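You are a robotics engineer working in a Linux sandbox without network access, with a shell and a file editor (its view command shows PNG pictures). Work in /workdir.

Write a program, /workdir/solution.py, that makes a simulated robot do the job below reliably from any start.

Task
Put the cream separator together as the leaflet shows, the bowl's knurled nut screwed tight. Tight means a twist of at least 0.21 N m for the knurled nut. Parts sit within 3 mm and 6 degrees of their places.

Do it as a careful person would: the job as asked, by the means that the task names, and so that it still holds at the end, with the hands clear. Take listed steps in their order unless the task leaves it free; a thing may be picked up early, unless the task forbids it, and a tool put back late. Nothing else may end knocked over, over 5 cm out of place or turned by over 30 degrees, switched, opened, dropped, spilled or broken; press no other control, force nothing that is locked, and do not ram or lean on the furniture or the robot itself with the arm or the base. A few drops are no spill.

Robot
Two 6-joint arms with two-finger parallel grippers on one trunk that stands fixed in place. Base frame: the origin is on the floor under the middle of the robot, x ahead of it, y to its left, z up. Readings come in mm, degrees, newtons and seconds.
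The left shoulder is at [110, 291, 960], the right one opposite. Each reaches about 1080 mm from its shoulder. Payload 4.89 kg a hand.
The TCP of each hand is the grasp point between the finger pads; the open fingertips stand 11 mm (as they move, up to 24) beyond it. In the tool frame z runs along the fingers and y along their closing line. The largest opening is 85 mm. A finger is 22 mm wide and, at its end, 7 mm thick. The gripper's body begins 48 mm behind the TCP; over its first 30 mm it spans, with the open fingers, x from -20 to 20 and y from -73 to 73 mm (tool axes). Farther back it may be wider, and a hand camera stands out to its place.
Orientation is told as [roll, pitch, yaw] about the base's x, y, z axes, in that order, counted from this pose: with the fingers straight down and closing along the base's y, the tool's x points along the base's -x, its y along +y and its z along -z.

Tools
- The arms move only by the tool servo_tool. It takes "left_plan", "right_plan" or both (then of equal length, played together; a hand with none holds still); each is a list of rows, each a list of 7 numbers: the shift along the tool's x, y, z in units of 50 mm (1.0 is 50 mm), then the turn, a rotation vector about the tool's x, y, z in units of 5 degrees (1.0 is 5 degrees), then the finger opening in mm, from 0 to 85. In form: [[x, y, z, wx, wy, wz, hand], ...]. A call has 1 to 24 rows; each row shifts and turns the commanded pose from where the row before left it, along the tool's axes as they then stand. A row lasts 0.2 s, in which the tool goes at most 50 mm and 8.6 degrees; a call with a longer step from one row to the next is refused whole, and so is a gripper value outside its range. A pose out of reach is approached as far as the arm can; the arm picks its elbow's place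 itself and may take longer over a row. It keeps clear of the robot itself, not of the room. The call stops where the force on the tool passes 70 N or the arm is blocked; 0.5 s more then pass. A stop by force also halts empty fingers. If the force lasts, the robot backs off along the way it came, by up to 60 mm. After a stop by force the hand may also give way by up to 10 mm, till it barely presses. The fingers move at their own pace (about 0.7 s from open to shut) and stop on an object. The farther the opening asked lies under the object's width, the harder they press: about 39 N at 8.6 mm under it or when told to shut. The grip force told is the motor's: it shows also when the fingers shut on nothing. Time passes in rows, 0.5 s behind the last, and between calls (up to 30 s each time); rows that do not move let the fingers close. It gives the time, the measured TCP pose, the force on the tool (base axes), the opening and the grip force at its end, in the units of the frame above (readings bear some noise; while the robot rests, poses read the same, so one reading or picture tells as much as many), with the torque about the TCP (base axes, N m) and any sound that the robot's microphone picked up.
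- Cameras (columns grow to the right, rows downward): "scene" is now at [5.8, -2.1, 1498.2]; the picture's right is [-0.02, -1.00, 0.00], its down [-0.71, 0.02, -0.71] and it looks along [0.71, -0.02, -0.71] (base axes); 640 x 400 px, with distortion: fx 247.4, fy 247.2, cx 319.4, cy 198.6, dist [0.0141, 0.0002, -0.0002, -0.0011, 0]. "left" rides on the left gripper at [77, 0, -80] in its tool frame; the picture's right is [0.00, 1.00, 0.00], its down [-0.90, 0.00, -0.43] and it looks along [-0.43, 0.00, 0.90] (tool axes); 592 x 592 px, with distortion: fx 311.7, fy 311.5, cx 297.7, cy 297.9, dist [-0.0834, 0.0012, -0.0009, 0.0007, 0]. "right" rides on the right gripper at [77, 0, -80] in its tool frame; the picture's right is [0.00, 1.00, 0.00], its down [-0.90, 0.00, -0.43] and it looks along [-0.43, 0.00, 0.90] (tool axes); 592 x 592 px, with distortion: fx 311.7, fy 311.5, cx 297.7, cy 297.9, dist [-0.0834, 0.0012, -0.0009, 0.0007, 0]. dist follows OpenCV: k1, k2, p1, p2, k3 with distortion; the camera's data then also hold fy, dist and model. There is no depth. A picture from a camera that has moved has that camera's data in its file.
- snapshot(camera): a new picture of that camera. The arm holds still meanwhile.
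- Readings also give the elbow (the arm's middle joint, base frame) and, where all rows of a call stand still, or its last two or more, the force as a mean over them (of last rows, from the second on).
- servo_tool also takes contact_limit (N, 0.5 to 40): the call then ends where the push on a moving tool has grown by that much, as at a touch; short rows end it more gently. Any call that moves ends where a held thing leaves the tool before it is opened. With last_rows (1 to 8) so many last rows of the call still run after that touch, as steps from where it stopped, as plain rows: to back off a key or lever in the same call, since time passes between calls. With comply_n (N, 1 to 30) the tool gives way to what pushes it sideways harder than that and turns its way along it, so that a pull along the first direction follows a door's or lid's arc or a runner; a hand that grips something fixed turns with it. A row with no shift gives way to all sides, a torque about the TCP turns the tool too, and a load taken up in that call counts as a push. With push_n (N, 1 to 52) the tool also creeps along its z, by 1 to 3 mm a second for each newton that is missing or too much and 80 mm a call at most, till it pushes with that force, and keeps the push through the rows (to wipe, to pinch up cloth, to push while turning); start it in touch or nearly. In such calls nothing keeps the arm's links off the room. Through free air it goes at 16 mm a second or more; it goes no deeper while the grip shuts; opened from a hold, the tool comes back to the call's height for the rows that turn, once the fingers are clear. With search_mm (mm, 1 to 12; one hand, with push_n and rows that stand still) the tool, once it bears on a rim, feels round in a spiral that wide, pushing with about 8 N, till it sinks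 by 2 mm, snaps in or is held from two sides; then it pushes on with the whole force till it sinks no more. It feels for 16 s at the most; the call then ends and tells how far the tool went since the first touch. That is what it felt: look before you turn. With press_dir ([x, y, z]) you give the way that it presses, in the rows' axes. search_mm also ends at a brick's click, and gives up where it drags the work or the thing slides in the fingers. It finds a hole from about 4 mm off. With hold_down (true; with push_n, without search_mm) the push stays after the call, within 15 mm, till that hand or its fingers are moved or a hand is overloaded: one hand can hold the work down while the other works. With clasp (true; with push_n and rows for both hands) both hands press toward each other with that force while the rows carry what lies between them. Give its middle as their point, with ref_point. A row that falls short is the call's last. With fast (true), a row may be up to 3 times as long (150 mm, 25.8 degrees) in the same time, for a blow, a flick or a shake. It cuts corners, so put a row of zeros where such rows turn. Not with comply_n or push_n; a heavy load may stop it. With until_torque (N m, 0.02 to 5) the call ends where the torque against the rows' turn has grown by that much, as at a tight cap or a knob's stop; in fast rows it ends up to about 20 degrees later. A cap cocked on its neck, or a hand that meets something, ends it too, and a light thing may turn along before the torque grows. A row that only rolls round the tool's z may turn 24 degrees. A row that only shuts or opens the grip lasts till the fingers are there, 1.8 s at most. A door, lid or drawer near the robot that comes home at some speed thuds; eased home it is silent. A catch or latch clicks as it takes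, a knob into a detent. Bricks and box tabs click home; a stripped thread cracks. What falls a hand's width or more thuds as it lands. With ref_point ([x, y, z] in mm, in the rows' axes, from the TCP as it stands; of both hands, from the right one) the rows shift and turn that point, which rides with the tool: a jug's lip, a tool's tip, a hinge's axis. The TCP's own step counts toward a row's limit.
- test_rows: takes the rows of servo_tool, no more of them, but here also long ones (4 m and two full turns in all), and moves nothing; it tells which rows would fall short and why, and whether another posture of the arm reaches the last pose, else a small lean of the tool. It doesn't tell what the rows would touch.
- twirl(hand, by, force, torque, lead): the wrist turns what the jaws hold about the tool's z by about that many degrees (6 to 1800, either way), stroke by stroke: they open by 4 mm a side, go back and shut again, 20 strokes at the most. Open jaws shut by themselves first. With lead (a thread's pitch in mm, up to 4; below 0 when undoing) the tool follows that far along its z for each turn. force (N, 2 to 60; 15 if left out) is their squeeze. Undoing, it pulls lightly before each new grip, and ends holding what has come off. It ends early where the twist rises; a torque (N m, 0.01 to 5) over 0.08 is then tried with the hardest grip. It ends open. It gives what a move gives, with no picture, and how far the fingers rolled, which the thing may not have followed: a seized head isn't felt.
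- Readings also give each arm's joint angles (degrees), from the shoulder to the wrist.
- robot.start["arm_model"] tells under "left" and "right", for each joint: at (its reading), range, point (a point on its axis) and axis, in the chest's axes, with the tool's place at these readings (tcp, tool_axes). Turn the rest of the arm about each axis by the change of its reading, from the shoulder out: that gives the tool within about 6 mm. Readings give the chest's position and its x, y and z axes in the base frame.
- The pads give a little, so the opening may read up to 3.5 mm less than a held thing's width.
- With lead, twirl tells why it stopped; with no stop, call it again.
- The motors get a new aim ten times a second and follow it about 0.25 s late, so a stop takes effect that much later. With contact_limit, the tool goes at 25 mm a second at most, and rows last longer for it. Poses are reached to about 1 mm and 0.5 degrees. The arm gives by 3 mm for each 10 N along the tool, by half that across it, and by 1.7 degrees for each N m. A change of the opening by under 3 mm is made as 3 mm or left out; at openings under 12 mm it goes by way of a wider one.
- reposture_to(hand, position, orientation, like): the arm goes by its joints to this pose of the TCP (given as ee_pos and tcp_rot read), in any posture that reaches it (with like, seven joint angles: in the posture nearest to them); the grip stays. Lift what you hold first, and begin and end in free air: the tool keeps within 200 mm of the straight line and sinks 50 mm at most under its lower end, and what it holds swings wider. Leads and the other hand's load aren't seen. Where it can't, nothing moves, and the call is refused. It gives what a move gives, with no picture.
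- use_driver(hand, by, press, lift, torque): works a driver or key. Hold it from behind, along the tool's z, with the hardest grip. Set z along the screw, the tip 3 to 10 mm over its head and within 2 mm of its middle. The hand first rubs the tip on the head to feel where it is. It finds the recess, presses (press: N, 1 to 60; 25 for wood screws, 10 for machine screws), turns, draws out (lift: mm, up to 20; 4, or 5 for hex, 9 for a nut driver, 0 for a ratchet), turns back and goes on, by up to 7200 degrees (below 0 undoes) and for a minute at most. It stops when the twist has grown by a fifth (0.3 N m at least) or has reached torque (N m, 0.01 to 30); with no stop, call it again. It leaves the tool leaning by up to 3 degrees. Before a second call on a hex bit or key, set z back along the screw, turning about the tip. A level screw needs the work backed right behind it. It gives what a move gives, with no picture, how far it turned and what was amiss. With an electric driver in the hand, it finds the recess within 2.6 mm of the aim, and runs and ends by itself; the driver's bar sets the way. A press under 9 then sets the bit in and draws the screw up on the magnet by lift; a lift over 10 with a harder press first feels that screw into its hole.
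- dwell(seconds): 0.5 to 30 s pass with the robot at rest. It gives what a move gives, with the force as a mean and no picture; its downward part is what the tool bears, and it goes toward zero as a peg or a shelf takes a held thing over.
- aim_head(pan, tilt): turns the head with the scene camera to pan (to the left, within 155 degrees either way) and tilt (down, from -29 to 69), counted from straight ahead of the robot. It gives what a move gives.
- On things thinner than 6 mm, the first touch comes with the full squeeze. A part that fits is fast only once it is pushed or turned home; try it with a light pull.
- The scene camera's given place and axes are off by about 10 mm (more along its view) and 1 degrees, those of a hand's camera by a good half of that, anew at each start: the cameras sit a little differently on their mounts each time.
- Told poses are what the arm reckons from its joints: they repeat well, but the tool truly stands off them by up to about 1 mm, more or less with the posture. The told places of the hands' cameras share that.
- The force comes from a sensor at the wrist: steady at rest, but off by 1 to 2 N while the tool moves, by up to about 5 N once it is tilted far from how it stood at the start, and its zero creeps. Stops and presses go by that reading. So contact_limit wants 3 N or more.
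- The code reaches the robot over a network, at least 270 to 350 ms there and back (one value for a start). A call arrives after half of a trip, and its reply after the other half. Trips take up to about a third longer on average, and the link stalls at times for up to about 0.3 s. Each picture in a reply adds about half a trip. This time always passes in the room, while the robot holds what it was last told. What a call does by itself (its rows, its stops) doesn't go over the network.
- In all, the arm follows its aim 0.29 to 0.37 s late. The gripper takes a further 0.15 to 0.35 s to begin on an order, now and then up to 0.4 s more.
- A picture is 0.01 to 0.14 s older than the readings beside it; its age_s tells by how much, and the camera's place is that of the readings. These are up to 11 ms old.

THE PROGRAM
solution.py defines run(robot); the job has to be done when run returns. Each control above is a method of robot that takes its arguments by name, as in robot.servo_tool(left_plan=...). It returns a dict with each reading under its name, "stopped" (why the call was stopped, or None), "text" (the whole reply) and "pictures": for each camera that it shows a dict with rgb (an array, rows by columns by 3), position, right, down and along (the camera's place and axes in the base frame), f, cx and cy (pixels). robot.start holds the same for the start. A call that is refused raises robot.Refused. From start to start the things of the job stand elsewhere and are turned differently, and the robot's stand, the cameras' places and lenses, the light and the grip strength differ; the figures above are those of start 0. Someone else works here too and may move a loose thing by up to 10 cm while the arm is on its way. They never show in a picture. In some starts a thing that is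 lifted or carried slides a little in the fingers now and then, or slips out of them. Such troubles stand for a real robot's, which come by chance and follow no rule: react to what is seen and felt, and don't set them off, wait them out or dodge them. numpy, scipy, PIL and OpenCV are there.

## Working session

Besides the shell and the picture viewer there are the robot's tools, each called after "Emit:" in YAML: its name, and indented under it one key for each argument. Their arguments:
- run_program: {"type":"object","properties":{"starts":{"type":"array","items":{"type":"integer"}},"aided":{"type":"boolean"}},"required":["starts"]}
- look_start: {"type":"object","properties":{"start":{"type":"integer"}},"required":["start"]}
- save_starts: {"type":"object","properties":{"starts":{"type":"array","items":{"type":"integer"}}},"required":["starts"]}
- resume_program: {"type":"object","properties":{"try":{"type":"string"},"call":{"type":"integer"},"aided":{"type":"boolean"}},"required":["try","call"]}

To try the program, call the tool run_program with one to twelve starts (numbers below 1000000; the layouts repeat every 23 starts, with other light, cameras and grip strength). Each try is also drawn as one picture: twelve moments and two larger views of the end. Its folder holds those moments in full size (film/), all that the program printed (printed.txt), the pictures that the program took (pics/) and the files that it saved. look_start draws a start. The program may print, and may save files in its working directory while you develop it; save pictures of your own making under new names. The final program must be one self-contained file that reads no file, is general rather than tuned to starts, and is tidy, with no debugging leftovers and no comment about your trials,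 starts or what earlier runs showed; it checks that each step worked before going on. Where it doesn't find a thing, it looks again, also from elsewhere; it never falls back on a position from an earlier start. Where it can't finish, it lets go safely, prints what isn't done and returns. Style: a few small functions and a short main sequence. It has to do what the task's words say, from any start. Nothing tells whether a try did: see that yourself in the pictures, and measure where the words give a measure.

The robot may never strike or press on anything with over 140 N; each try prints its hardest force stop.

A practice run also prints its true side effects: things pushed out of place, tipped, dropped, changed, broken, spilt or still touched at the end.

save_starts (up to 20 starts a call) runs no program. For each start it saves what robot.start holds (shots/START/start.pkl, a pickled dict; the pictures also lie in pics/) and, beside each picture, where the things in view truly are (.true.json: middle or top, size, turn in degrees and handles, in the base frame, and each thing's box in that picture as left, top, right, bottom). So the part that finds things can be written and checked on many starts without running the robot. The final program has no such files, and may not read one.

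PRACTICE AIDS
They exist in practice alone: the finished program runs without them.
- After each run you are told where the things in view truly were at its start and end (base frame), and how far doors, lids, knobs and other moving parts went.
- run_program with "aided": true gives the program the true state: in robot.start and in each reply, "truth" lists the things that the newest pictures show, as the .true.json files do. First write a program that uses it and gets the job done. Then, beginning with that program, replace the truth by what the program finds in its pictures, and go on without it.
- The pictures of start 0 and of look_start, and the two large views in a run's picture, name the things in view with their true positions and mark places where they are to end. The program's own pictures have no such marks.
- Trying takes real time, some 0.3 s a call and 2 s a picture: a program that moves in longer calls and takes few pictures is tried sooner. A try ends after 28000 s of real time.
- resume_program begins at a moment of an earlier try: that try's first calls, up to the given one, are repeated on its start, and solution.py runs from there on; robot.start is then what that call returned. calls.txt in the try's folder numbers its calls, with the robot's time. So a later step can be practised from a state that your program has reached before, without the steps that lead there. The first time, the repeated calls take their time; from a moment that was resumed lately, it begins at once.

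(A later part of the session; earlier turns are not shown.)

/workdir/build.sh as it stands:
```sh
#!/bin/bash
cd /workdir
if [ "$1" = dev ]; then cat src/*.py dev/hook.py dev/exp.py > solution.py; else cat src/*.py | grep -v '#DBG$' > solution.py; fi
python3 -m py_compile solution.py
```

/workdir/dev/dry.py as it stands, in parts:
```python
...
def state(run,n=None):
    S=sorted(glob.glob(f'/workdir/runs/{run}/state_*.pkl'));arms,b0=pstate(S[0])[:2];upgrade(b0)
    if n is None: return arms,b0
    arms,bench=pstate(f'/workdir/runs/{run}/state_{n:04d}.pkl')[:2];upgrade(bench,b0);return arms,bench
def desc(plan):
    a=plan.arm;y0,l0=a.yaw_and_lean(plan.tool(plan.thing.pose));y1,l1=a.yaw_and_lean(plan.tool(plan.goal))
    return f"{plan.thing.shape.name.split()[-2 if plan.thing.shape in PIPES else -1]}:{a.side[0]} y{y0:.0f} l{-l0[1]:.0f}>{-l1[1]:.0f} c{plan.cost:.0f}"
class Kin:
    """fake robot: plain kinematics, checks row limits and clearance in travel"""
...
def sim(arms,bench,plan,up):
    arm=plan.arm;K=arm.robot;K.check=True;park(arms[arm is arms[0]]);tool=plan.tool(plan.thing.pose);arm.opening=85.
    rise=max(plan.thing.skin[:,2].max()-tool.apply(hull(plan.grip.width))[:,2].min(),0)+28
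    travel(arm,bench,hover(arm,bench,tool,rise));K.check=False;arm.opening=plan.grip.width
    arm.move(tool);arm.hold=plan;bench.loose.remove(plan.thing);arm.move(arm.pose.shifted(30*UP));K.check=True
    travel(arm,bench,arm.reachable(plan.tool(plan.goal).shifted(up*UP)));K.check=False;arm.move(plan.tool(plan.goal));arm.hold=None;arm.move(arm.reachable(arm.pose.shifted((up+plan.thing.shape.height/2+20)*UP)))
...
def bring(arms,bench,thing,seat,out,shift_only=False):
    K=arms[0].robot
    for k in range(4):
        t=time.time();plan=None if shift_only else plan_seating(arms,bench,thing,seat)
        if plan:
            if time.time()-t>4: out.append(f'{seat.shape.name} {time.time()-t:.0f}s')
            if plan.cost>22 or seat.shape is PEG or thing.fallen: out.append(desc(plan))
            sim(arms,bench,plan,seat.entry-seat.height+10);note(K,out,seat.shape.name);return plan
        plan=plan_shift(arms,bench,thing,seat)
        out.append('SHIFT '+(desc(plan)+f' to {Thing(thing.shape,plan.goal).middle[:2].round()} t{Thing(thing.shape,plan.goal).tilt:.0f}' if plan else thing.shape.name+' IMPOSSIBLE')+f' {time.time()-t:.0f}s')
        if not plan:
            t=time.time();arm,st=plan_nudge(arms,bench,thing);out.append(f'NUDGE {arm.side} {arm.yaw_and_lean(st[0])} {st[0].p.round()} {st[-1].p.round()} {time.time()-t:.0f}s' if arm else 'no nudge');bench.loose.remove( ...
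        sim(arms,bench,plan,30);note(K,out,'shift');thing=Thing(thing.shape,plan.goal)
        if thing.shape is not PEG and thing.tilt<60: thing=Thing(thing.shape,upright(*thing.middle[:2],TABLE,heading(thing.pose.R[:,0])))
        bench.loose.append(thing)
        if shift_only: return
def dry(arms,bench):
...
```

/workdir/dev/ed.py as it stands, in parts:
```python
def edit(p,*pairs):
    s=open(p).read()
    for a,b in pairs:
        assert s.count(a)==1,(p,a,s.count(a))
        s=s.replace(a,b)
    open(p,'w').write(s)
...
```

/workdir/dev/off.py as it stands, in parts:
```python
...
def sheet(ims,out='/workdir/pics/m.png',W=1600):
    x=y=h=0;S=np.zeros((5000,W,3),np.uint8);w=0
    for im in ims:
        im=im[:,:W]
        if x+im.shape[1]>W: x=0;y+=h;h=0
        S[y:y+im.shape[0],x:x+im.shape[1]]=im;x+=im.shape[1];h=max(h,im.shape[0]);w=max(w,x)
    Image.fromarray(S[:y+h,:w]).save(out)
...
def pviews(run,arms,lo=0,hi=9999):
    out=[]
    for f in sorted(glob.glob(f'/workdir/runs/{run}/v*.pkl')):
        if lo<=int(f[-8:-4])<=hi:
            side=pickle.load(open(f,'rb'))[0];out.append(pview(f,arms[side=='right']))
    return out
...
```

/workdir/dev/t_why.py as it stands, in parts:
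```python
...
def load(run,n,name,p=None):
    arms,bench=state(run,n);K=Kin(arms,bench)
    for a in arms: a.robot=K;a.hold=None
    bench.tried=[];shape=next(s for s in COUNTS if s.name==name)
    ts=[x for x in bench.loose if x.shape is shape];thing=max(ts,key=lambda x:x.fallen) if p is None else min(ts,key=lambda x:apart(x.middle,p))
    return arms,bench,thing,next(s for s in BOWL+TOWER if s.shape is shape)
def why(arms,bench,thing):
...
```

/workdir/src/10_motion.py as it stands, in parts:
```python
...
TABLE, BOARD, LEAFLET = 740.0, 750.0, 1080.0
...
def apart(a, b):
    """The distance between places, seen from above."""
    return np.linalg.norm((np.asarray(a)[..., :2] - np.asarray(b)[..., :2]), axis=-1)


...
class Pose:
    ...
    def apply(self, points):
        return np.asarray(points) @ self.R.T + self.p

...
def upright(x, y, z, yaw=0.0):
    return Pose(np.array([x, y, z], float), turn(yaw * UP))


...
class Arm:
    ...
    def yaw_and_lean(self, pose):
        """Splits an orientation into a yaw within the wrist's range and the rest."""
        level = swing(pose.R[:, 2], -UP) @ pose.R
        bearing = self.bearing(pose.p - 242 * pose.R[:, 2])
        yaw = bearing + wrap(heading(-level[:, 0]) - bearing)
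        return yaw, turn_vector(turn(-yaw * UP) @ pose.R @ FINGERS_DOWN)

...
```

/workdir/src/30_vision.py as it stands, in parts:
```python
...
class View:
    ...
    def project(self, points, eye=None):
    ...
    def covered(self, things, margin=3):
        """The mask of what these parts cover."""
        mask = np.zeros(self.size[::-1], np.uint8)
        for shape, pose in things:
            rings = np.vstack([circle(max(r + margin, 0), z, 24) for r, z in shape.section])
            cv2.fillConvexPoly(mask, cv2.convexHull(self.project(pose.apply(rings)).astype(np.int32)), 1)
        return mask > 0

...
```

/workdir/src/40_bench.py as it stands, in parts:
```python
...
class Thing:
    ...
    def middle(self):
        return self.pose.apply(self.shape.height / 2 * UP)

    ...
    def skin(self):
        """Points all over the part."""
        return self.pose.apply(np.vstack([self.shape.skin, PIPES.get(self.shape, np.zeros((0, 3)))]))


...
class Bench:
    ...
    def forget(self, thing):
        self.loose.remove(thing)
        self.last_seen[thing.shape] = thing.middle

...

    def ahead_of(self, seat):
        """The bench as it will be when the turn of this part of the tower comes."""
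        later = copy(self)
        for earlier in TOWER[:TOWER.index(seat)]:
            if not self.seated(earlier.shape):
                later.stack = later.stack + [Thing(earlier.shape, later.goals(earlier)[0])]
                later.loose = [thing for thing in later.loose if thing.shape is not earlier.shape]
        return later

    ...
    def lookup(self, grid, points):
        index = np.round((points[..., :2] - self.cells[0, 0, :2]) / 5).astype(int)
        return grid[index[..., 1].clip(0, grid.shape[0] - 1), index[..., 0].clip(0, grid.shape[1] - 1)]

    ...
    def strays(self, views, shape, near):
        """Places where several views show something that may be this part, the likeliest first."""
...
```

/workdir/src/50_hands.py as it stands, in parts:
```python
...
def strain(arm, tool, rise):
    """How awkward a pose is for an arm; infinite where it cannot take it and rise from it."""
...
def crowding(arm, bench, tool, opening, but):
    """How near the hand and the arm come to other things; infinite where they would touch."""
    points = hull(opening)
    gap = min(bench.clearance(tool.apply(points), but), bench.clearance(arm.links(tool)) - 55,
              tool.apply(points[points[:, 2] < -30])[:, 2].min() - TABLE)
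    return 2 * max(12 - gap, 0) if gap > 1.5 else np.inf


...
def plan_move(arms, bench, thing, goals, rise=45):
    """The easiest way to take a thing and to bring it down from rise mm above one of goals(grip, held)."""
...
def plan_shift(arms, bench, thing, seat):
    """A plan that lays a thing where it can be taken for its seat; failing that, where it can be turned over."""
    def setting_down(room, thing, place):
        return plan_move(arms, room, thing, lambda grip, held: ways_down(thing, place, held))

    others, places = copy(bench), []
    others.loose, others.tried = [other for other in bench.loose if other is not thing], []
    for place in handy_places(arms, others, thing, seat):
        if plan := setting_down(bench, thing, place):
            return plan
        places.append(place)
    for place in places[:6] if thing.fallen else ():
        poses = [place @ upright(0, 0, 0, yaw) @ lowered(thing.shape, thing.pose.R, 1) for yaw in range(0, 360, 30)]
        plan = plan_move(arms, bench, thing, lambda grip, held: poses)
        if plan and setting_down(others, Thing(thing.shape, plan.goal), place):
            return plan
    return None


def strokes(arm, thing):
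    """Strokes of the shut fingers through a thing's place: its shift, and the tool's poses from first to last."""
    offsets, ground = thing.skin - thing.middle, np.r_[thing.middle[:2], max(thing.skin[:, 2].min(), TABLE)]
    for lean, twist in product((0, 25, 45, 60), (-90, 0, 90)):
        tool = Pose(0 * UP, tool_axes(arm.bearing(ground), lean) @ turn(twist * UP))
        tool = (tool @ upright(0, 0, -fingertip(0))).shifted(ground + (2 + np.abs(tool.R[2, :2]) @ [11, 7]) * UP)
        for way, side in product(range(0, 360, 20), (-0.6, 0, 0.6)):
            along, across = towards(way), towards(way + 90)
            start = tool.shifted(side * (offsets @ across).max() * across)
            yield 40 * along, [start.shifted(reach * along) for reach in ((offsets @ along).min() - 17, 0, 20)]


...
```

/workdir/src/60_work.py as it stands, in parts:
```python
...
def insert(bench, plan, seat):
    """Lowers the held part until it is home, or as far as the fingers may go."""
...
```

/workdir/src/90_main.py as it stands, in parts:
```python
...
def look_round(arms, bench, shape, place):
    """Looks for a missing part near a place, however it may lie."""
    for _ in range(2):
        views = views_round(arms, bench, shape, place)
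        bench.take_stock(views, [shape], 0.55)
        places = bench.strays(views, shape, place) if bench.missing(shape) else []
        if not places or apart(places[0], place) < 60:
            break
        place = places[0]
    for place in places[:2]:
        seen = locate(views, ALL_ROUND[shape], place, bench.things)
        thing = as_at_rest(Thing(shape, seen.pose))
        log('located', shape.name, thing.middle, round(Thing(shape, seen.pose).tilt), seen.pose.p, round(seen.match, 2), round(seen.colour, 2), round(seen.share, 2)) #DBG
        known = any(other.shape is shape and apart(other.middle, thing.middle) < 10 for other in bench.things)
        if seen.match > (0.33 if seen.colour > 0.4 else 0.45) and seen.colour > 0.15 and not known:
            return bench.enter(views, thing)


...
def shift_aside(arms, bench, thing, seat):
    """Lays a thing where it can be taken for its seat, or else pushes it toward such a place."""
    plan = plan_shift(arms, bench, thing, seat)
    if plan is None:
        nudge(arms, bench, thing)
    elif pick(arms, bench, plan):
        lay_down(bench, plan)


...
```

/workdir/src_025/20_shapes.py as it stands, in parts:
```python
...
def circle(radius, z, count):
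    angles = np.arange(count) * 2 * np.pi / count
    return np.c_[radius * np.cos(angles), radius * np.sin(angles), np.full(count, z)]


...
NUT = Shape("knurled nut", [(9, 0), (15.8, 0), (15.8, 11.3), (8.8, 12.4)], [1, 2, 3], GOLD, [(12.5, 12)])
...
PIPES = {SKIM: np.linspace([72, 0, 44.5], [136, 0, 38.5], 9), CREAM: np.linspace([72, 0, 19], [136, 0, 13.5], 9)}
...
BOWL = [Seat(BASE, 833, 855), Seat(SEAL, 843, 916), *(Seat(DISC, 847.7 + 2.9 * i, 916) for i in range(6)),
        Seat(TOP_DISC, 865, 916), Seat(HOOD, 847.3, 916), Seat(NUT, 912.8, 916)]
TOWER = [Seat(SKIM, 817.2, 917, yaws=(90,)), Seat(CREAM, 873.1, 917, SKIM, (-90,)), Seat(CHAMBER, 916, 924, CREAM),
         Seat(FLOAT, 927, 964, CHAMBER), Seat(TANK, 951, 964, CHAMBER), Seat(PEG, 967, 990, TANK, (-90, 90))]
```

```bash
cd /workdir/dev && cat > /tmp/t1.py <<'EOF'
import sys;sys.path.insert(0,'/workdir/dev')
from t_why import *
arms,bench,thing,seat=load('025_start26',281,'knurled nut')
C=collections.Counter();arm=arms[1]
for shift,st in strokes(arm,thing):
    s=[strain(arm,t,45) for t in st];c=[crowding(arm,bench,t,0,b) for t,b in zip(st,(None,thing,thing))]
    y,l=arm.yaw_and_lean(st[0])
    C[(round(np.linalg.norm(l)),'strain' if max(s)==np.inf else 'crowd'+''.join(str(int(x==np.inf)) for x in c))]+=1
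print(C,[ (t.shape.name,t.middle.round()) for t in bench.loose if apart(t.middle,thing.middle)<200],bench.lookup(bench.to_leaflet,thing.middle))
ims=[]
arms,bench,thing,seat=load('022_start11',550,'knurled nut')
for v in pviews('022_start11',arms,545,550):
    u=v.project(thing.middle).astype(int);im=v.rgb.copy();cv2.circle(im,tuple(u.tolist()),3,(0,255,255),1)
    ims.append(cv2.resize(im[max(u[1]-100,0):u[1]+100,max(u[0]-100,0):u[0]+100][::-1,::-1],None,fx=2,fy=2))
sheet(ims)
EOF
python3 /tmp/t1.py
```

```text
Counter({(0, 'strain'): 162, (25, 'strain'): 162, (60, 'crowd111'): 108, (45, 'crowd111'): 62, (60, 'strain'): 54, (45, 'crowd110'): 41, (45, 'crowd011'): 27, (45, 'crowd100'): 16, (45, 'crowd101'): 10, (45, 'crowd001'): 6}) [('cream spout', array([1071., -264.,  765.])), ('knurled nut', array([1071., -187.,  755.]))] 139.92249
```

View /workdir/pics/m.png

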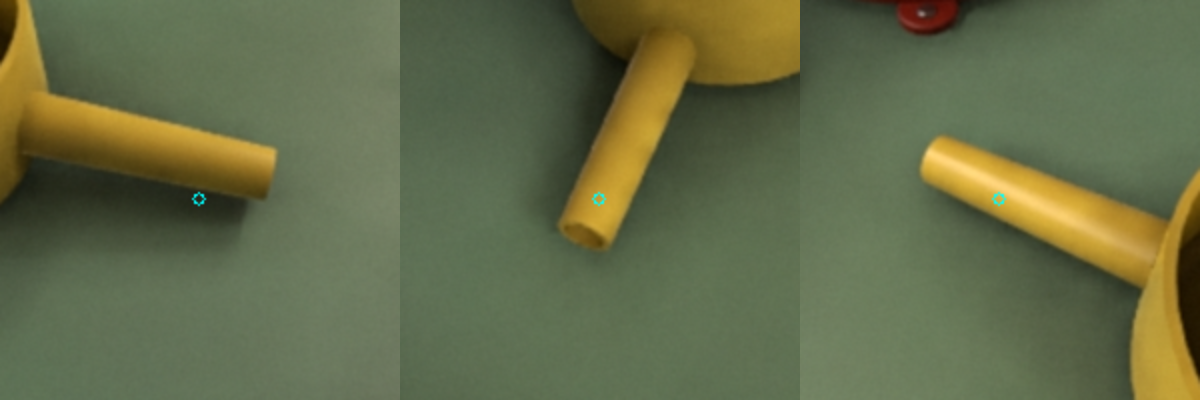

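```bash
cd /workdir && python3 - <<'EOF'
import sys;sys.path.insert(0,'/workdir/dev')
from ed import *
edit('src/30_vision.py',("""            rings = np.vstack([circle(max(r + margin, 0), z, 24) for r, z in shape.section])
            cv2.fillConvexPoly(mask, cv2.convexHull(self.project(pose.apply(rings)).astype(np.int32)), 1)
""","""            lumps = [np.vstack([circle(max(r + margin, 0), z, 24) for r, z in shape.section])]
            if shape in PIPES:
                ring = circle(max(12 + margin, 0), 0, 12)[:, ::-1]
                lumps.append(np.vstack([PIPES[shape][0] + ring - [10, 0, 0], PIPES[shape][-1] + ring + [10, 0, 0]]))
            for lump in lumps:
                cv2.fillConvexPoly(mask, cv2.convexHull(self.project(pose.apply(lump)).astype(np.int32)), 1)
"""))
edit('src/40_bench.py',("""    def ahead_of(self, seat):
""","""    def without(self, thing):
        other = copy(self)
        other.loose, other.tried = [some for some in self.loose if some is not thing], []
        return other

    def ahead_of(self, seat):
"""))
edit('src/50_hands.py',("""    others, places = copy(bench), []
    others.loose, others.tried = [other for other in bench.loose if other is not thing], []
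""","""    others, places = bench.without(thing), []
"""),
("""def strokes(arm, thing):
""","""def plan_clearing(arms, bench, thing):
    \"\"\"A plan that shifts the neighbour that keeps the hands from a thing.\"\"\"
    def within_grasp(room):
        return plan_move(arms, room, thing, lambda grip, held: [thing.pose])

    near = [other for other in bench.loose if other is not thing and other.shape.rest == TABLE
            and apart(other.skin, thing.middle).min() < 150]
    for other in [] if within_grasp(bench) else sorted(near, key=lambda other: apart(other.middle, thing.middle)):
        if within_grasp(bench.without(other)):
            return plan_shift(arms, bench, other, next(seat for seat in BOWL + TOWER if seat.shape is other.shape))
    return None


def strokes(arm, thing):
"""))
edit('src/90_main.py',("""    \"\"\"Lays a thing where it can be taken for its seat, or else pushes it toward such a place.\"\"\"
    plan = plan_shift(arms, bench, thing, seat)
""","""    \"\"\"Lays a thing where it can be taken for its seat; if the hands cannot get at it, makes room for them.\"\"\"
    plan = plan_shift(arms, bench, thing, seat) or plan_clearing(arms, bench, thing)
"""),
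("""        known = any(other.shape is shape and apart(other.middle, thing.middle) < 10 for other in bench.things)
        if seen.match > (0.33 if seen.colour > 0.4 else 0.45) and seen.colour > 0.15 and not known:
""","""        known = any(other.shape is shape and apart(other.middle, thing.middle) < 10 for other in bench.things)
        likely = seen.match > (0.33 if seen.colour > 0.4 else 0.45) and seen.colour > 0.15
        if likely and not known and thing.skin[:, 2].min() > TABLE - 6:
"""))
edit('dev/dry.py',("""        if not plan:
            t=time.time();arm""","""        if not plan and (plan:=plan_clearing(arms,bench,thing)):
            out.append('CLEAR '+desc(plan)+f' {plan.goal.p}');sim(arms,bench,plan,30);bench.loose.append(Thing(plan.thing.shape,plan.goal));continue
        if not plan:
            t=time.time();arm"""))
EOF
./build.sh; python3 dev/lint.py; cd dev; tail -2 /tmp/a.txt | cut -c1-250; python3 t_why.py "025_start26:281:knurled nut" | cut -c1-350; cat > /tmp/t1.py <<'EOF'
import sys;sys.path.insert(0,'/workdir/dev')
from t_why import *
arms,bench,thing,seat=load('022_start11',550,'knurled nut');bench.forget(thing)
V=pviews('022_start11',arms,545,550);print(bench.strays(V,NUT,thing.middle))
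arms,bench=state('025_start30',481);K=Kin(arms,bench)
for a in arms: a.robot=K
peg=bench.stack.pop();bench.loose.append(peg);out=[];why(arms,bench,peg);bring(arms,bench,peg,TOWER[-1],out);print(out)
for k,seat in ((0,TOWER[0]),(1,TOWER[1])):
  for yaw in (0,60,130,180,-120,-40):
    arms,bench=state('025_start30',[322,347][k]);K=Kin(arms,bench)
    for a in arms: a.robot=K
    t=bench.stack.pop();t.pose=upright(*t.pose.p,yaw);bench.loose.append(t);out=[];p=bring(arms,bench,t,seat,out);print(seat.shape.name,yaw,desc(p),out)
EOF
python3 /tmp/t1.py | cut -c1-250
```

```text
unused globals {'AllRound', 'run'}
unused methods set() unused attrs set()
long [] lines 1943
big [('hunt', 23), ('survey', 24), ('screw_nut', 25)]
tap peg [960.46  46.49 746.68] 89 hd 177 housing [750.  49.] {'links': 178, 'strain': 702} ok 0 []
    SHIFT tap peg IMPOSSIBLE 17s | NUDGE left (np.float64(-92.52848234818718), array([  0., -45.,   0.])) [955. 118. 767.] [921.  58. 767.] 2s NO
knurled nut [1070.79 -186.51  755.09] 91 hd 5 housing [800. -50.] {'strain': 918, 'cream spout': 2} ok 0 []
    SHIFT knurled nut IMPOSSIBLE 4s | CLEAR cream:r y-31 l30>30 c34 [ 880. -360.  740.] | SHIFT nut:r y6 l38>38 c107 to [ 680. -400.] t91 4s | nut:r y10 l-51>40 c29 OK
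  strays []
[]
tap peg [ 798.95   47.91 1027.  ] 0 hd 0 housing [800.  49.] {'strain': 54} ok 34 [('l', 2, 14.2, (np.float64(-90.20324411848749), array([  0., -10.,   0.]))), ('l', 2, 37.4, (np.float64(-0.2032441184874756), array([ -0., -10.,  -0.])))]
['peg:r y-0 l30>30 c10']
skim milk spout 0 milk:l y-100 l-0>-0 c10 ['skim milk spout GAP 0']
skim milk spout 60 milk:l y-50 l-0>-0 c6 ['skim milk spout GAP 0']
skim milk spout 130 milk:l y-10 l-0>-0 c7 ['skim milk spout GAP 0']
skim milk spout 180 milk:l y-10 l-0>-0 c11 ['skim milk spout GAP 0']
skim milk spout -120 milk:l y110 l-0>-0 c14 ['skim milk spout GAP 0']
skim milk spout -40 milk:l y-140 l-0>-0 c13 ['skim milk spout GAP 0']
cream spout 0 cream:l y0 l-0>-0 c6 ['cream spout GAP 0']
cream spout 60 cream:l y0 l-0>-0 c10 ['cream spout GAP 0']
cream spout 130 cream:l y-50 l-0>-0 c10 ['cream spout GAP 0']
cream spout 180 cream:l y-50 l-0>-0 c6 ['cream spout GAP 0']
cream spout -120 cream:l y-50 l-0>-0 c2 ['cream spout GAP 0']
cream spout -40 cream:l y0 l-0>-0 c3 ['cream spout GAP 0']
```

```bash
cd /workdir && ./build.sh && wc -l solution.py && python3 dev/lint.py; ls; ls runs 2>/dev/null | tail -20
```

```text
1943 solution.py
unused globals {'AllRound', 'run'}
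unused methods set() unused attrs set()
long [] lines 1943
big [('hunt', 23), ('survey', 24), ('screw_nut', 25)]
__pycache__
build.sh
dev
pics
res.sh
runs
shots
solution.py
src
src_021
src_022
src_025
start0
tab.py
022_start22
022_start4
022_start9
023_start11
023_start17
023_start4
024_start11
024_start4
025_start23
025_start24
025_start25
025_start26
025_start27
025_start28
025_start29
025_start30
025_start31
025_start32
025_start33
025_start34
```

```bash
cd /workdir && cat src/90_main.py && nproc && grep -n "DBG" solution.py | head
```

```text
# ---------------------------------------------------------------- finding what is missing

def views_round(arms, bench, shape, place):
    """Views of a place from three sides, from high enough to pass over the part that may lie there."""
    arm, other = arms if place[1] > bench.housing.pose.p[1] else arms[::-1]
    park(other)
    arm.opening, views = 85.0, []
    for yaw in (-100, 0, 100):
        axes = tool_axes(arm.bearing(place) + yaw + 25 * np.sin(bench.searches), 15)
        pose = clear_over(arm, bench, Pose(np.r_[place[:2], TABLE + 25] - 80 * axes[:, 2], axes))
        travel(arm, bench, arm.reachable(pose.shifted((shape.radius + shape.height / 2) * UP)))
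        views.append(arm.look())
    return views


def as_at_rest(thing):
    """A located part, set upright and on the table or the board if it is nearly so."""
    if thing.shape is SEAL and thing.tilt > 90:
        thing.pose = thing.pose @ Pose(SEAL.height * UP, turn([180, 0, 0]))
    if thing.shape is not PEG and not thing.fallen:
        x, y, z = thing.pose.p
        thing.pose = upright(x, y, next((level for level in (TABLE, BOARD) if abs(z - level) < 3.5), z))
    return thing


def look_round(arms, bench, shape, place):
    """Looks for a missing part near a place, however it may lie."""
    for _ in range(2):
        views = views_round(arms, bench, shape, place)
        bench.take_stock(views, [shape], 0.55)
        places = bench.strays(views, shape, place) if bench.missing(shape) else []
        if not places or apart(places[0], place) < 60:
            break
        place = places[0]
    for place in places[:2]:
        seen = locate(views, ALL_ROUND[shape], place, bench.things)
        thing = as_at_rest(Thing(shape, seen.pose))
        log('located', shape.name, thing.middle, round(Thing(shape, seen.pose).tilt), seen.pose.p, round(seen.match, 2), round(seen.colour, 2), round(seen.share, 2)) #DBG
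        known = any(other.shape is shape and apart(other.middle, thing.middle) < 10 for other in bench.things)
        likely = seen.match > (0.33 if seen.colour > 0.4 else 0.45) and seen.colour > 0.15
        if likely and not known and thing.skin[:, 2].min() > TABLE - 6:
            return bench.enter(views, thing)


def review(arms, bench):
    """Looks the whole table over from new places and brings the list of loose parts up to date."""
    views, height = [], max(1060, *(thing.skin[:, 2].max() + 60 for thing in bench.things))
    for arm in arms:
        park(arm, height)
    for arm in arms:
        views += overview(arm, 60 * np.sin(2.4 * bench.searches + 0.5), height)
        park(arm, height)
    bench.searches += 1
    for thing in [thing for thing in bench.loose if not thing.fallen and bench.judge(views, thing, unseen=1) < 0.35]:
        bench.forget(thing)
    bench.take_stock(views)
    return views


def find(arms, bench, shape):
    """Looks for a missing part where it was last seen, then all over the table."""
    if shape in bench.last_seen:
        look_round(arms, bench, shape, bench.last_seen[shape])
    if bench.missing(shape):
        for place in bench.strays(review(arms, bench), shape, bench.last_seen.get(shape, bench.housing.middle))[:3]:
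            if bench.missing(shape):
                look_round(arms, bench, shape, place)


# ---------------------------------------------------------------- the job

def put_back(bench, plan):
    """Lays a held thing where it stood or, if that is no place for it, on a free part of the table."""
    thing = plan.thing
    fresh = thing.pose.p[2] < TABLE + 30 and not thing.fallen and not bench.used
    for place in [thing.pose] * int(fresh) + resting_places(bench, thing):
        for pose in ways_down(thing, place, plan.held):
            if strain(plan.arm, plan.tool(pose), 30) < np.inf and hindrance(plan, bench, pose) < np.inf:
                plan.goal = pose
                return lay_down(bench, plan)
    raise Trouble(f"there is no place for the {thing.shape.name}")


def recover(arms, bench):
    """Frees the hands after a mishap; where an empty hand was stopped, something may have been moved."""
    bumped = any(arm.reply["stopped"] and not arm.hold for arm in arms)
    for arm in arms:
        if arm.hold and arm.width > arm.hold.grip.width - 3.5:
            put_back(bench, arm.hold)
        elif arm.hold:
            bench.last_seen[arm.hold.thing.shape], arm.hold = arm.hold.carried.middle, None
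        if arm.pose.p[2] < 1090:
            arm.move(arm.reachable(arm.pose.shifted(60 * UP)), step=10.0, contact_limit=15)
        arm.grip(85)
    if bumped:
        review(arms, bench)


def shift_aside(arms, bench, thing, seat):
    """Lays a thing where it can be taken for its seat; if the hands cannot get at it, makes room for them."""
    plan = plan_shift(arms, bench, thing, seat) or plan_clearing(arms, bench, thing)
    if plan is None:
        nudge(arms, bench, thing)
    elif pick(arms, bench, plan):
        lay_down(bench, plan)


def make_way(arms, bench, seat):
    """Shifts a part that the tower would put out of reach; true once it stands well."""
    for thing in bench.at_hand(seat.shape):
        return plan_seating(arms, bench.ahead_of(seat), thing, seat) or shift_aside(arms, bench, thing, seat)
    raise Trouble(f"the {seat.shape.name} is not to be found")


def install(arms, bench, seat):
    """One step of the leaflet; true once the part is seen on its seat."""
    things, goal = bench.at_hand(seat.shape), bench.goals(seat)[0]
    for thing in things:
        if sits(bench, thing, seat):
            bench.forget(thing)
    if bench.missing(seat.shape):
        if apart(bench.last_seen.get(seat.shape, 0 * UP), goal.p) > 40:
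            raise Trouble(f"the {seat.shape.name} is not to be found")
        park(arms[0])
        travel(arms[1], bench, over_seat(arms[1], bench, seat, 0))
        return check_seated(arms[1], bench, seat, goal)
    plan = plan_seating(arms, bench, things[0], seat)
    if plan is None:
        return shift_aside(arms, bench, things[0], seat)
    if not pick(arms, bench, plan):
        return False
    insert(bench, plan, seat)
    release(plan, max(seat.entry, seat.height + seat.shape.height))
    return check_seated(plan.arm, bench, seat, plan.goal)


def build_up(arms, bench, seat):
    """A step of the tower; true once the part is seen on its seat, and the pipes are seen to point their ways."""
    if not (bench.seated(seat.shape) or install(arms, bench, seat)):
        return False
    spouts = [spout for spout in TOWER[:2] if bench.seated(spout.shape)]
    return seat.shape in (CHAMBER, FLOAT) or all(true_pipe(arms, bench, spout) for spout in spouts)


def persist(step, arms, bench, *details):
    """Tries a step until it has worked, and frees the hands after each mishap."""
    bench.tried, bench.used, shaken = [], [], False
    for _ in range(12):
        try:
            if shaken:
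                recover(arms, bench)
            shaken = False
            for shape in filter(bench.missing, COUNTS):
                find(arms, bench, shape)
            if step(arms, bench, *details):
                return
        except (Trouble, arms[0].robot.Refused) as trouble:
            print("Mishap:", trouble)
            log('MISHAP', trouble) #DBG
            shaken = True
    raise Trouble("trying again did not help")


def leaflet():
    """The steps of the job, each as its name, its function and what else that takes."""
    steps = [(f"fit the {seat.shape.name}", install, seat) for seat in BOWL] + [("tighten the nut", tighten)]
    steps += [(f"get the {seat.shape.name} within reach", make_way, seat) for seat in TOWER[1:]]
    return steps + [(f"fit the {seat.shape.name}", build_up, seat) for seat in TOWER]


def let_go(arm):
    """Sets down what the hand may still hold, and takes the hand away."""
    with suppress(Trouble, arm.robot.Refused):
        if arm.hold:
            arm.move(arm.pose.at_height(TABLE), step=3.0, contact_limit=4)
            release(arm.hold, arm.pose.p[2] + 30)
        park(arm)


def run(robot):
    arms, steps = [Arm(robot, side) for side in ("left", "right")], leaflet()
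    try:
        bench = survey(arms)
        while steps:
            _, step, *details = steps[0]
            persist(step, arms, bench, *details)
            steps.pop(0)
        print("The separator is put together.")
    except (Trouble, robot.Refused) as trouble:
        print(f"Stopped, as {trouble}. Not done:", ", ".join(name for name, *_ in steps))
    for arm in arms:
        let_go(arm)
2
```

Emit:
run_program:
  starts: [35,36,37,38,39,40,41,42,43,44]

```text
start 35: the program ran to its end; ended at 1280 s after 459 calls; force stops 0; side effects: none; picture: runs/026_start35/film.png
truly, at the start (base frame, mm): bowl base middle [776.0, 463.0, 781.0], turned -166.0 degrees; rubber seal middle [902.0, 164.0, 766.0], turned -91.0 degrees; cone disc middle [730.0, 83.0, 771.0], turned -91.0 degrees; cone disc middle [732.0, 168.0, 771.0], turned -91.0 degrees; cone disc middle [734.0, 253.0, 771.0], turned -91.0 degrees; cone disc middle [815.0, 81.0, 771.0], turned -91.0 degrees; cone disc middle [817.0, 166.0, 771.0], turned -91.0 degrees; cone disc middle [819.0, 251.0, 771.0], turned -91.0 degrees; necked top disc middle [900.0, 79.0, 778.0], turned -91.0 degrees; bowl hood middle [933.0, 358.0, 768.0], turned 13.0 degrees; skim milk spout middle [685.0, -298.0, 777.0], turned -92.0 degrees; cream spout middle [867.0, -336.0, 765.0], turned -100.0 degrees; float chamber middle [802.0, -581.0, 763.0], turned -117.0 degrees; float middle [979.0, -59.0, 756.0], turned -157.0 degrees; milk tank middle [1020.0, -578.0, 791.0], turned -79.0 degrees; tap peg middle [776.0, 351.0, 747.0], turned -67.0 degrees
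truly, at the end (base frame, mm): skim milk spout middle [802.0, -61.0, 854.0], turned -91.0 degrees; cream spout middle [800.0, -141.0, 898.0], turned -91.0 degrees; float chamber middle [800.0, -100.0, 939.0], turned -86.0 degrees; milk tank middle [801.0, -100.0, 1002.0], turned -76.0 degrees; tap peg middle [801.0, -100.0, 1027.0], turned 90.0 degrees
The separator is put together.

start 36: the program ran to its end; ended at 1221 s after 443 calls; force stops 0; side effects: none; picture: runs/026_start36/film.png
truly, at the start (base frame, mm): bowl base middle [693.0, 525.0, 781.0], turned -24.0 degrees; rubber seal middle [815.0, 285.0, 766.0], turned -84.0 degrees; cone disc middle [654.0, 184.0, 771.0], turned -84.0 degrees; cone disc middle [646.0, 268.0, 771.0], turned -84.0 degrees; cone disc middle [638.0, 353.0, 771.0], turned -84.0 degrees; cone disc middle [739.0, 192.0, 771.0], turned -84.0 degrees; cone disc middle [731.0, 276.0, 771.0], turned -84.0 degrees; cone disc middle [723.0, 361.0, 771.0], turned -84.0 degrees; necked top disc middle [824.0, 200.0, 778.0], turned -84.0 degrees; bowl hood middle [831.0, 500.0, 768.0], turned 134.0 degrees; skim milk spout middle [675.0, -186.0, 777.0], turned 82.0 degrees; cream spout middle [925.0, -106.0, 765.0], turned 17.0 degrees; float chamber middle [663.0, -412.0, 763.0], turned -41.0 degrees; float middle [917.0, 47.0, 756.0], turned -106.0 degrees; milk tank middle [904.0, -456.0, 791.0], turned -60.0 degrees; tap peg middle [975.0, 190.0, 747.0], turned -145.0 degrees
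truly, at the end (base frame, mm): skim milk spout middle [751.0, 90.0, 854.0], turned -90.0 degrees; cream spout middle [751.0, 10.0, 898.0], turned -90.0 degrees; float chamber middle [751.0, 50.0, 939.0], turned -11.0 degrees; milk tank middle [751.0, 49.0, 1002.0], turned -28.0 degrees; tap peg middle [747.0, 49.0, 1027.0], turned 90.0 degrees
The separator is put together.

start 37: the program ran to its end; ended at 1402 s after 503 calls; force stops 0; side effects: none; picture: runs/026_start37/film.png
truly, at the start (base frame, mm): bowl base middle [623.0, 461.0, 781.0], turned 161.0 degrees; rubber seal middle [877.0, 252.0, 766.0], turned -87.0 degrees; cone disc middle [711.0, 159.0, 771.0], turned -87.0 degrees; cone disc middle [707.0, 244.0, 771.0], turned -87.0 degrees; cone disc middle [702.0, 329.0, 771.0], turned -87.0 degrees; cone disc middle [796.0, 163.0, 771.0], turned -87.0 degrees; cone disc middle [792.0, 248.0, 771.0], turned -87.0 degrees; cone disc middle [787.0, 333.0, 771.0], turned -87.0 degrees; necked top disc middle [881.0, 168.0, 778.0], turned -87.0 degrees; bowl hood middle [743.0, 440.0, 768.0], turned -164.0 degrees; skim milk spout middle [633.0, -265.0, 777.0], turned 78.0 degrees; cream spout middle [1001.0, -173.0, 765.0], turned -176.0 degrees; float chamber middle [694.0, -482.0, 763.0], turned 11.0 degrees; float middle [903.0, -377.0, 756.0], turned -153.0 degrees; milk tank middle [942.0, -526.0, 791.0], turned 178.0 degrees; tap peg middle [906.0, 381.0, 756.0], turned -122.0 degrees
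truly, at the end (base frame, mm): skim milk spout middle [751.0, 42.0, 854.0], turned -91.0 degrees; cream spout middle [751.0, -38.0, 898.0], turned -90.0 degrees; float chamber middle [752.0, 1.0, 939.0], turned 33.0 degrees; milk tank middle [753.0, 1.0, 1002.0], turned -144.0 degrees; tap peg middle [753.0, 1.0, 1027.0], turned 90.0 degrees
Mishap: the hand lost its load or did not get through
The separator is put together.

start 38: the program ran to its end; ended at 1290 s after 461 calls; force stops 0; side effects: none; picture: runs/026_start38/film.png
truly, at the start (base frame, mm): bowl base middle [833.0, 539.0, 781.0], turned 32.0 degrees; rubber seal middle [810.0, 312.0, 766.0], turned -85.0 degrees; cone disc middle [648.0, 212.0, 771.0], turned -85.0 degrees; cone disc middle [640.0, 297.0, 771.0], turned -85.0 degrees; cone disc middle [633.0, 381.0, 771.0], turned -85.0 degrees; cone disc middle [733.0, 220.0, 771.0], turned -85.0 degrees; cone disc middle [725.0, 304.0, 771.0], turned -85.0 degrees; cone disc middle [717.0, 389.0, 771.0], turned -85.0 degrees; necked top disc middle [818.0, 227.0, 778.0], turned -85.0 degrees; bowl hood middle [911.0, 319.0, 768.0], turned 0.0 degrees; skim milk spout middle [675.0, -190.0, 777.0], turned 90.0 degrees; cream spout middle [899.0, -195.0, 765.0], turned -105.0 degrees; float chamber middle [647.0, -460.0, 763.0], turned 88.0 degrees; float middle [924.0, 26.0, 756.0], turned -135.0 degrees; milk tank middle [850.0, -450.0, 791.0], turned -157.0 degrees; tap peg middle [817.0, 149.0, 749.0], turned -110.0 degrees
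truly, at the end (base frame, mm): skim milk spout middle [749.0, 90.0, 854.0], turned -89.0 degrees; cream spout middle [750.0, 11.0, 898.0], turned -90.0 degrees; float chamber middle [750.0, 50.0, 939.0], turned 118.0 degrees; milk tank middle [750.0, 49.0, 1002.0], turned -126.0 degrees; tap peg middle [750.0, 49.0, 1027.0], turned 90.0 degrees
The separator is put together.

start 39: the program ran to its end; ended at 1342 s after 479 calls; force stops 0; side effects: none; picture: runs/026_start39/film.png
truly, at the start (base frame, mm): bowl base middle [688.0, 376.0, 781.0], turned -165.0 degrees; rubber seal middle [957.0, 149.0, 766.0], turned -101.0 degrees; cone disc middle [774.0, 97.0, 771.0], turned -101.0 degrees; cone disc middle [790.0, 180.0, 771.0], turned -101.0 degrees; cone disc middle [805.0, 264.0, 771.0], turned -101.0 degrees; cone disc middle [858.0, 81.0, 771.0], turned -101.0 degrees; cone disc middle [873.0, 165.0, 771.0], turned -101.0 degrees; cone disc middle [889.0, 248.0, 771.0], turned -101.0 degrees; necked top disc middle [941.0, 66.0, 778.0], turned -101.0 degrees; bowl hood middle [903.0, 504.0, 768.0], turned 159.0 degrees; skim milk spout middle [768.0, -272.0, 777.0], turned -104.0 degrees; cream spout middle [1100.0, -216.0, 765.0], turned 83.0 degrees; float chamber middle [712.0, -539.0, 763.0], turned -142.0 degrees; float middle [657.0, -65.0, 756.0], turned 20.0 degrees; milk tank middle [941.0, -552.0, 791.0], turned -41.0 degrees; tap peg middle [943.0, 418.0, 747.0], turned -112.0 degrees
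truly, at the end (base frame, mm): skim milk spout middle [800.0, -10.0, 854.0], turned -90.0 degrees; cream spout middle [800.0, -90.0, 898.0], turned -90.0 degrees; float chamber middle [799.0, -50.0, 939.0], turned -102.0 degrees; milk tank middle [799.0, -50.0, 1002.0], turned -2.0 degrees; tap peg middle [799.0, -49.0, 1027.0], turned 90.0 degrees
The separator is put together.

start 40: the program ran to its end; ended at 1328 s after 495 calls; force stops 0; side effects: none; picture: runs/026_start40/film.png
truly, at the start (base frame, mm): bowl base middle [694.0, 582.0, 781.0], turned 153.0 degrees; rubber seal middle [857.0, 363.0, 766.0], turned -85.0 degrees; cone disc middle [694.0, 264.0, 771.0], turned -85.0 degrees; cone disc middle [687.0, 349.0, 771.0], turned -85.0 degrees; cone disc middle [680.0, 433.0, 771.0], turned -85.0 degrees; cone disc middle [779.0, 271.0, 771.0], turned -85.0 degrees; cone disc middle [772.0, 356.0, 771.0], turned -85.0 degrees; cone disc middle [765.0, 440.0, 771.0], turned -85.0 degrees; necked top disc middle [864.0, 278.0, 778.0], turned -85.0 degrees; bowl hood middle [798.0, 583.0, 768.0], turned 104.0 degrees; skim milk spout middle [742.0, -180.0, 777.0], turned 68.0 degrees; cream spout middle [1038.0, -51.0, 765.0], turned 16.0 degrees; float chamber middle [758.0, -432.0, 763.0], turned -118.0 degrees; float middle [967.0, 272.0, 756.0], turned 107.0 degrees; milk tank middle [1022.0, -302.0, 791.0], turned 78.0 degrees; tap peg middle [905.0, 469.0, 750.0], turned 0.0 degrees
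truly, at the end (base frame, mm): skim milk spout middle [801.0, 90.0, 854.0], turned -91.0 degrees; cream spout middle [801.0, 11.0, 898.0], turned -90.0 degrees; float chamber middle [800.0, 49.0, 939.0], turned -88.0 degrees; milk tank middle [800.0, 50.0, 1002.0], turned 88.0 degrees; tap peg middle [801.0, 50.0, 1027.0], turned 90.0 degrees
The separator is put together.

start 41: the program ran to its end; ended at 1242 s after 457 calls; force stops 0; side effects: none; picture: runs/026_start41/film.png
truly, at the start (base frame, mm): bowl base middle [882.0, 496.0, 781.0], turned 2.0 degrees; rubber seal middle [861.0, 293.0, 766.0], turned -84.0 degrees; cone disc middle [700.0, 192.0, 771.0], turned -84.0 degrees; cone disc middle [692.0, 277.0, 771.0], turned -84.0 degrees; cone disc middle [683.0, 361.0, 771.0], turned -84.0 degrees; cone disc middle [784.0, 201.0, 771.0], turned -84.0 degrees; cone disc middle [776.0, 285.0, 771.0], turned -84.0 degrees; cone disc middle [768.0, 370.0, 771.0], turned -84.0 degrees; necked top disc middle [869.0, 209.0, 778.0], turned -84.0 degrees; bowl hood middle [705.0, 573.0, 768.0], turned -170.0 degrees; skim milk spout middle [750.0, -247.0, 777.0], turned 68.0 degrees; cream spout middle [951.0, -200.0, 765.0], turned -83.0 degrees; float chamber middle [771.0, -487.0, 763.0], turned 15.0 degrees; float middle [677.0, 85.0, 756.0], turned 55.0 degrees; milk tank middle [980.0, -497.0, 791.0], turned 75.0 degrees; tap peg middle [968.0, 367.0, 747.0], turned -15.0 degrees
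truly, at the end (base frame, mm): skim milk spout middle [800.0, 39.0, 854.0], turned -90.0 degrees; cream spout middle [800.0, -40.0, 898.0], turned -91.0 degrees; float chamber middle [801.0, -1.0, 939.0], turned 55.0 degrees; milk tank middle [802.0, -2.0, 1002.0], turned 118.0 degrees; tap peg middle [802.0, -2.0, 1027.0], turned 90.0 degrees
The separator is put together.

start 42: the program ran to its end; ended at 1283 s after 477 calls; force stops 0; side effects: none; picture: runs/026_start42/film.png
truly, at the start (base frame, mm): bowl base middle [662.0, 490.0, 781.0], turned -93.0 degrees; rubber seal middle [802.0, 245.0, 766.0], turned -88.0 degrees; cone disc middle [636.0, 153.0, 771.0], turned -88.0 degrees; cone disc middle [632.0, 238.0, 771.0], turned -88.0 degrees; cone disc middle [628.0, 323.0, 771.0], turned -88.0 degrees; cone disc middle [721.0, 157.0, 771.0], turned -88.0 degrees; cone disc middle [717.0, 242.0, 771.0], turned -88.0 degrees; cone disc middle [713.0, 327.0, 771.0], turned -88.0 degrees; necked top disc middle [806.0, 160.0, 778.0], turned -88.0 degrees; bowl hood middle [855.0, 521.0, 768.0], turned -166.0 degrees; skim milk spout middle [661.0, -237.0, 777.0], turned 94.0 degrees; cream spout middle [848.0, -208.0, 765.0], turned -88.0 degrees; float chamber middle [682.0, -470.0, 763.0], turned 102.0 degrees; float middle [968.0, -207.0, 756.0], turned -127.0 degrees; milk tank middle [940.0, -522.0, 791.0], turned 101.0 degrees; tap peg middle [655.0, 555.0, 747.0], turned 146.0 degrees
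truly, at the end (base frame, mm): skim milk spout middle [751.0, 41.0, 854.0], turned -90.0 degrees; cream spout middle [751.0, -39.0, 898.0], turned -90.0 degrees; float chamber middle [752.0, 0.0, 939.0], turned 132.0 degrees; milk tank middle [752.0, 0.0, 1002.0], turned 141.0 degrees; tap peg middle [753.0, 0.0, 1027.0], turned 90.0 degrees
The separator is put together.

start 43: the program ran to its end; ended at 1542 s after 525 calls; force stops 0; side effects: none; picture: runs/026_start43/film.png
truly, at the start (base frame, mm): bowl base middle [732.0, 451.0, 781.0], turned -87.0 degrees; rubber seal middle [870.0, 235.0, 766.0], turned -90.0 degrees; cone disc middle [700.0, 149.0, 771.0], turned -90.0 degrees; cone disc middle [700.0, 234.0, 771.0], turned -90.0 degrees; cone disc middle [699.0, 319.0, 771.0], turned -90.0 degrees; cone disc middle [785.0, 149.0, 771.0], turned -90.0 degrees; cone disc middle [785.0, 234.0, 771.0], turned -90.0 degrees; cone disc middle [784.0, 319.0, 771.0], turned -90.0 degrees; necked top disc middle [870.0, 150.0, 778.0], turned -90.0 degrees; bowl hood middle [908.0, 521.0, 768.0], turned -151.0 degrees; skim milk spout middle [674.0, -209.0, 777.0], turned 96.0 degrees; cream spout middle [989.0, -190.0, 765.0], turned 46.0 degrees; float chamber middle [658.0, -505.0, 763.0], turned -125.0 degrees; float middle [914.0, -34.0, 756.0], turned 175.0 degrees; milk tank middle [956.0, -461.0, 791.0], turned -70.0 degrees; tap peg middle [930.0, 210.0, 747.0], turned 5.0 degrees
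truly, at the end (base frame, mm): skim milk spout middle [750.0, 39.0, 854.0], turned -90.0 degrees; cream spout middle [749.0, -41.0, 898.0], turned -90.0 degrees; float chamber middle [749.0, -1.0, 939.0], turned -85.0 degrees; milk tank middle [749.0, -1.0, 1002.0], turned -40.0 degrees; tap peg middle [750.0, -1.0, 1027.0], turned 90.0 degrees
Mishap: the fingers met something on the way to the tap peg
The separator is put together.

start 44: the program ran to its end; ended at 1567 s after 582 calls; force stops 0; side effects: none; picture: runs/026_start44/film.png
truly, at the start (base frame, mm): bowl base middle [722.0, 474.0, 781.0], turned 13.0 degrees; rubber seal middle [862.0, 249.0, 766.0], turned -88.0 degrees; cone disc middle [696.0, 157.0, 771.0], turned -88.0 degrees; cone disc middle [692.0, 241.0, 771.0], turned -88.0 degrees; cone disc middle [689.0, 326.0, 771.0], turned -88.0 degrees; cone disc middle [781.0, 160.0, 771.0], turned -88.0 degrees; cone disc middle [777.0, 245.0, 771.0], turned -88.0 degrees; cone disc middle [773.0, 330.0, 771.0], turned -88.0 degrees; necked top disc middle [866.0, 164.0, 778.0], turned -88.0 degrees; bowl hood middle [913.0, 541.0, 768.0], turned 0.0 degrees; skim milk spout middle [747.0, -209.0, 777.0], turned -107.0 degrees; cream spout middle [1043.0, -166.0, 765.0], turned 92.0 degrees; float chamber middle [721.0, -436.0, 763.0], turned -11.0 degrees; float middle [931.0, 69.0, 756.0], turned 94.0 degrees; milk tank middle [963.0, -471.0, 791.0], turned -75.0 degrees; tap peg middle [988.0, 221.0, 747.0], turned -21.0 degrees
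truly, at the end (base frame, mm): skim milk spout middle [801.0, 39.0, 854.0], turned -92.0 degrees; cream spout middle [799.0, -40.0, 898.0], turned -91.0 degrees; float chamber middle [800.0, 0.0, 939.0], turned 49.0 degrees; milk tank middle [799.0, 0.0, 1002.0], turned -39.0 degrees; tap peg middle [798.0, 0.0, 1027.0], turned 90.0 degrees
Mishap: the hand lost its load or did not get through
Mishap: the fingers met something on the way to the tap peg
Mishap: the fingers met something on the way to the tap peg
The separator is put together.
```

```bash
cd /workdir && cp -r src src_026 && cp solution.py solution_026.py && ls runs/026_start36 runs/026_start36/film && ls runs/026_start36/pics | tail -8 && tail -30 runs/026_start36/calls.txt | cut -c1-220
```

```text
runs/026_start36:
calls.txt
film
film.png
pics
printed.txt
solution.py

runs/026_start36/film:
00_0s.png
01_40s.png
02_71s.png
03_157s.png
04_196s.png
05_271s.png
06_341s.png
07_472s.png
08_586s.png
09_898s.png
10_1051s.png
11_1221s.png
479_left.json
479_left.png
486_left.json
486_left.png
489_left.json
489_left.png
493_right.json
493_right.png
414 1141.3 s servo_tool
415 1147.3 s servo_tool
416 1150.9 s servo_tool
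417 1152.7 s servo_tool
418 1153.0 s snapshot
419 1155.4 s servo_tool
420 1159.0 s servo_tool
421 1160.4 s servo_tool
422 1162.4 s servo_tool
423 1164.8 s servo_tool
424 1165.1 s snapshot
425 1171.4 s servo_tool
426 1174.2 s servo_tool
427 1178.8 s servo_tool
428 1179.1 s snapshot
429 1181.4 s servo_tool
430 1186.5 s servo_tool
431 1188.5 s servo_tool
432 1190.9 s servo_tool
433 1193.0 s servo_tool
434 1194.5 s servo_tool
435 1194.8 s snapshot
436 1200.9 s servo_tool
437 1202.9 s servo_tool
438 1203.2 s snapshot
439 1208.8 s servo_tool
440 1213.1 s servo_tool
441 1214.7 s servo_tool
442 1215.0 s snapshot
443 1220.4 s servo_tool
```

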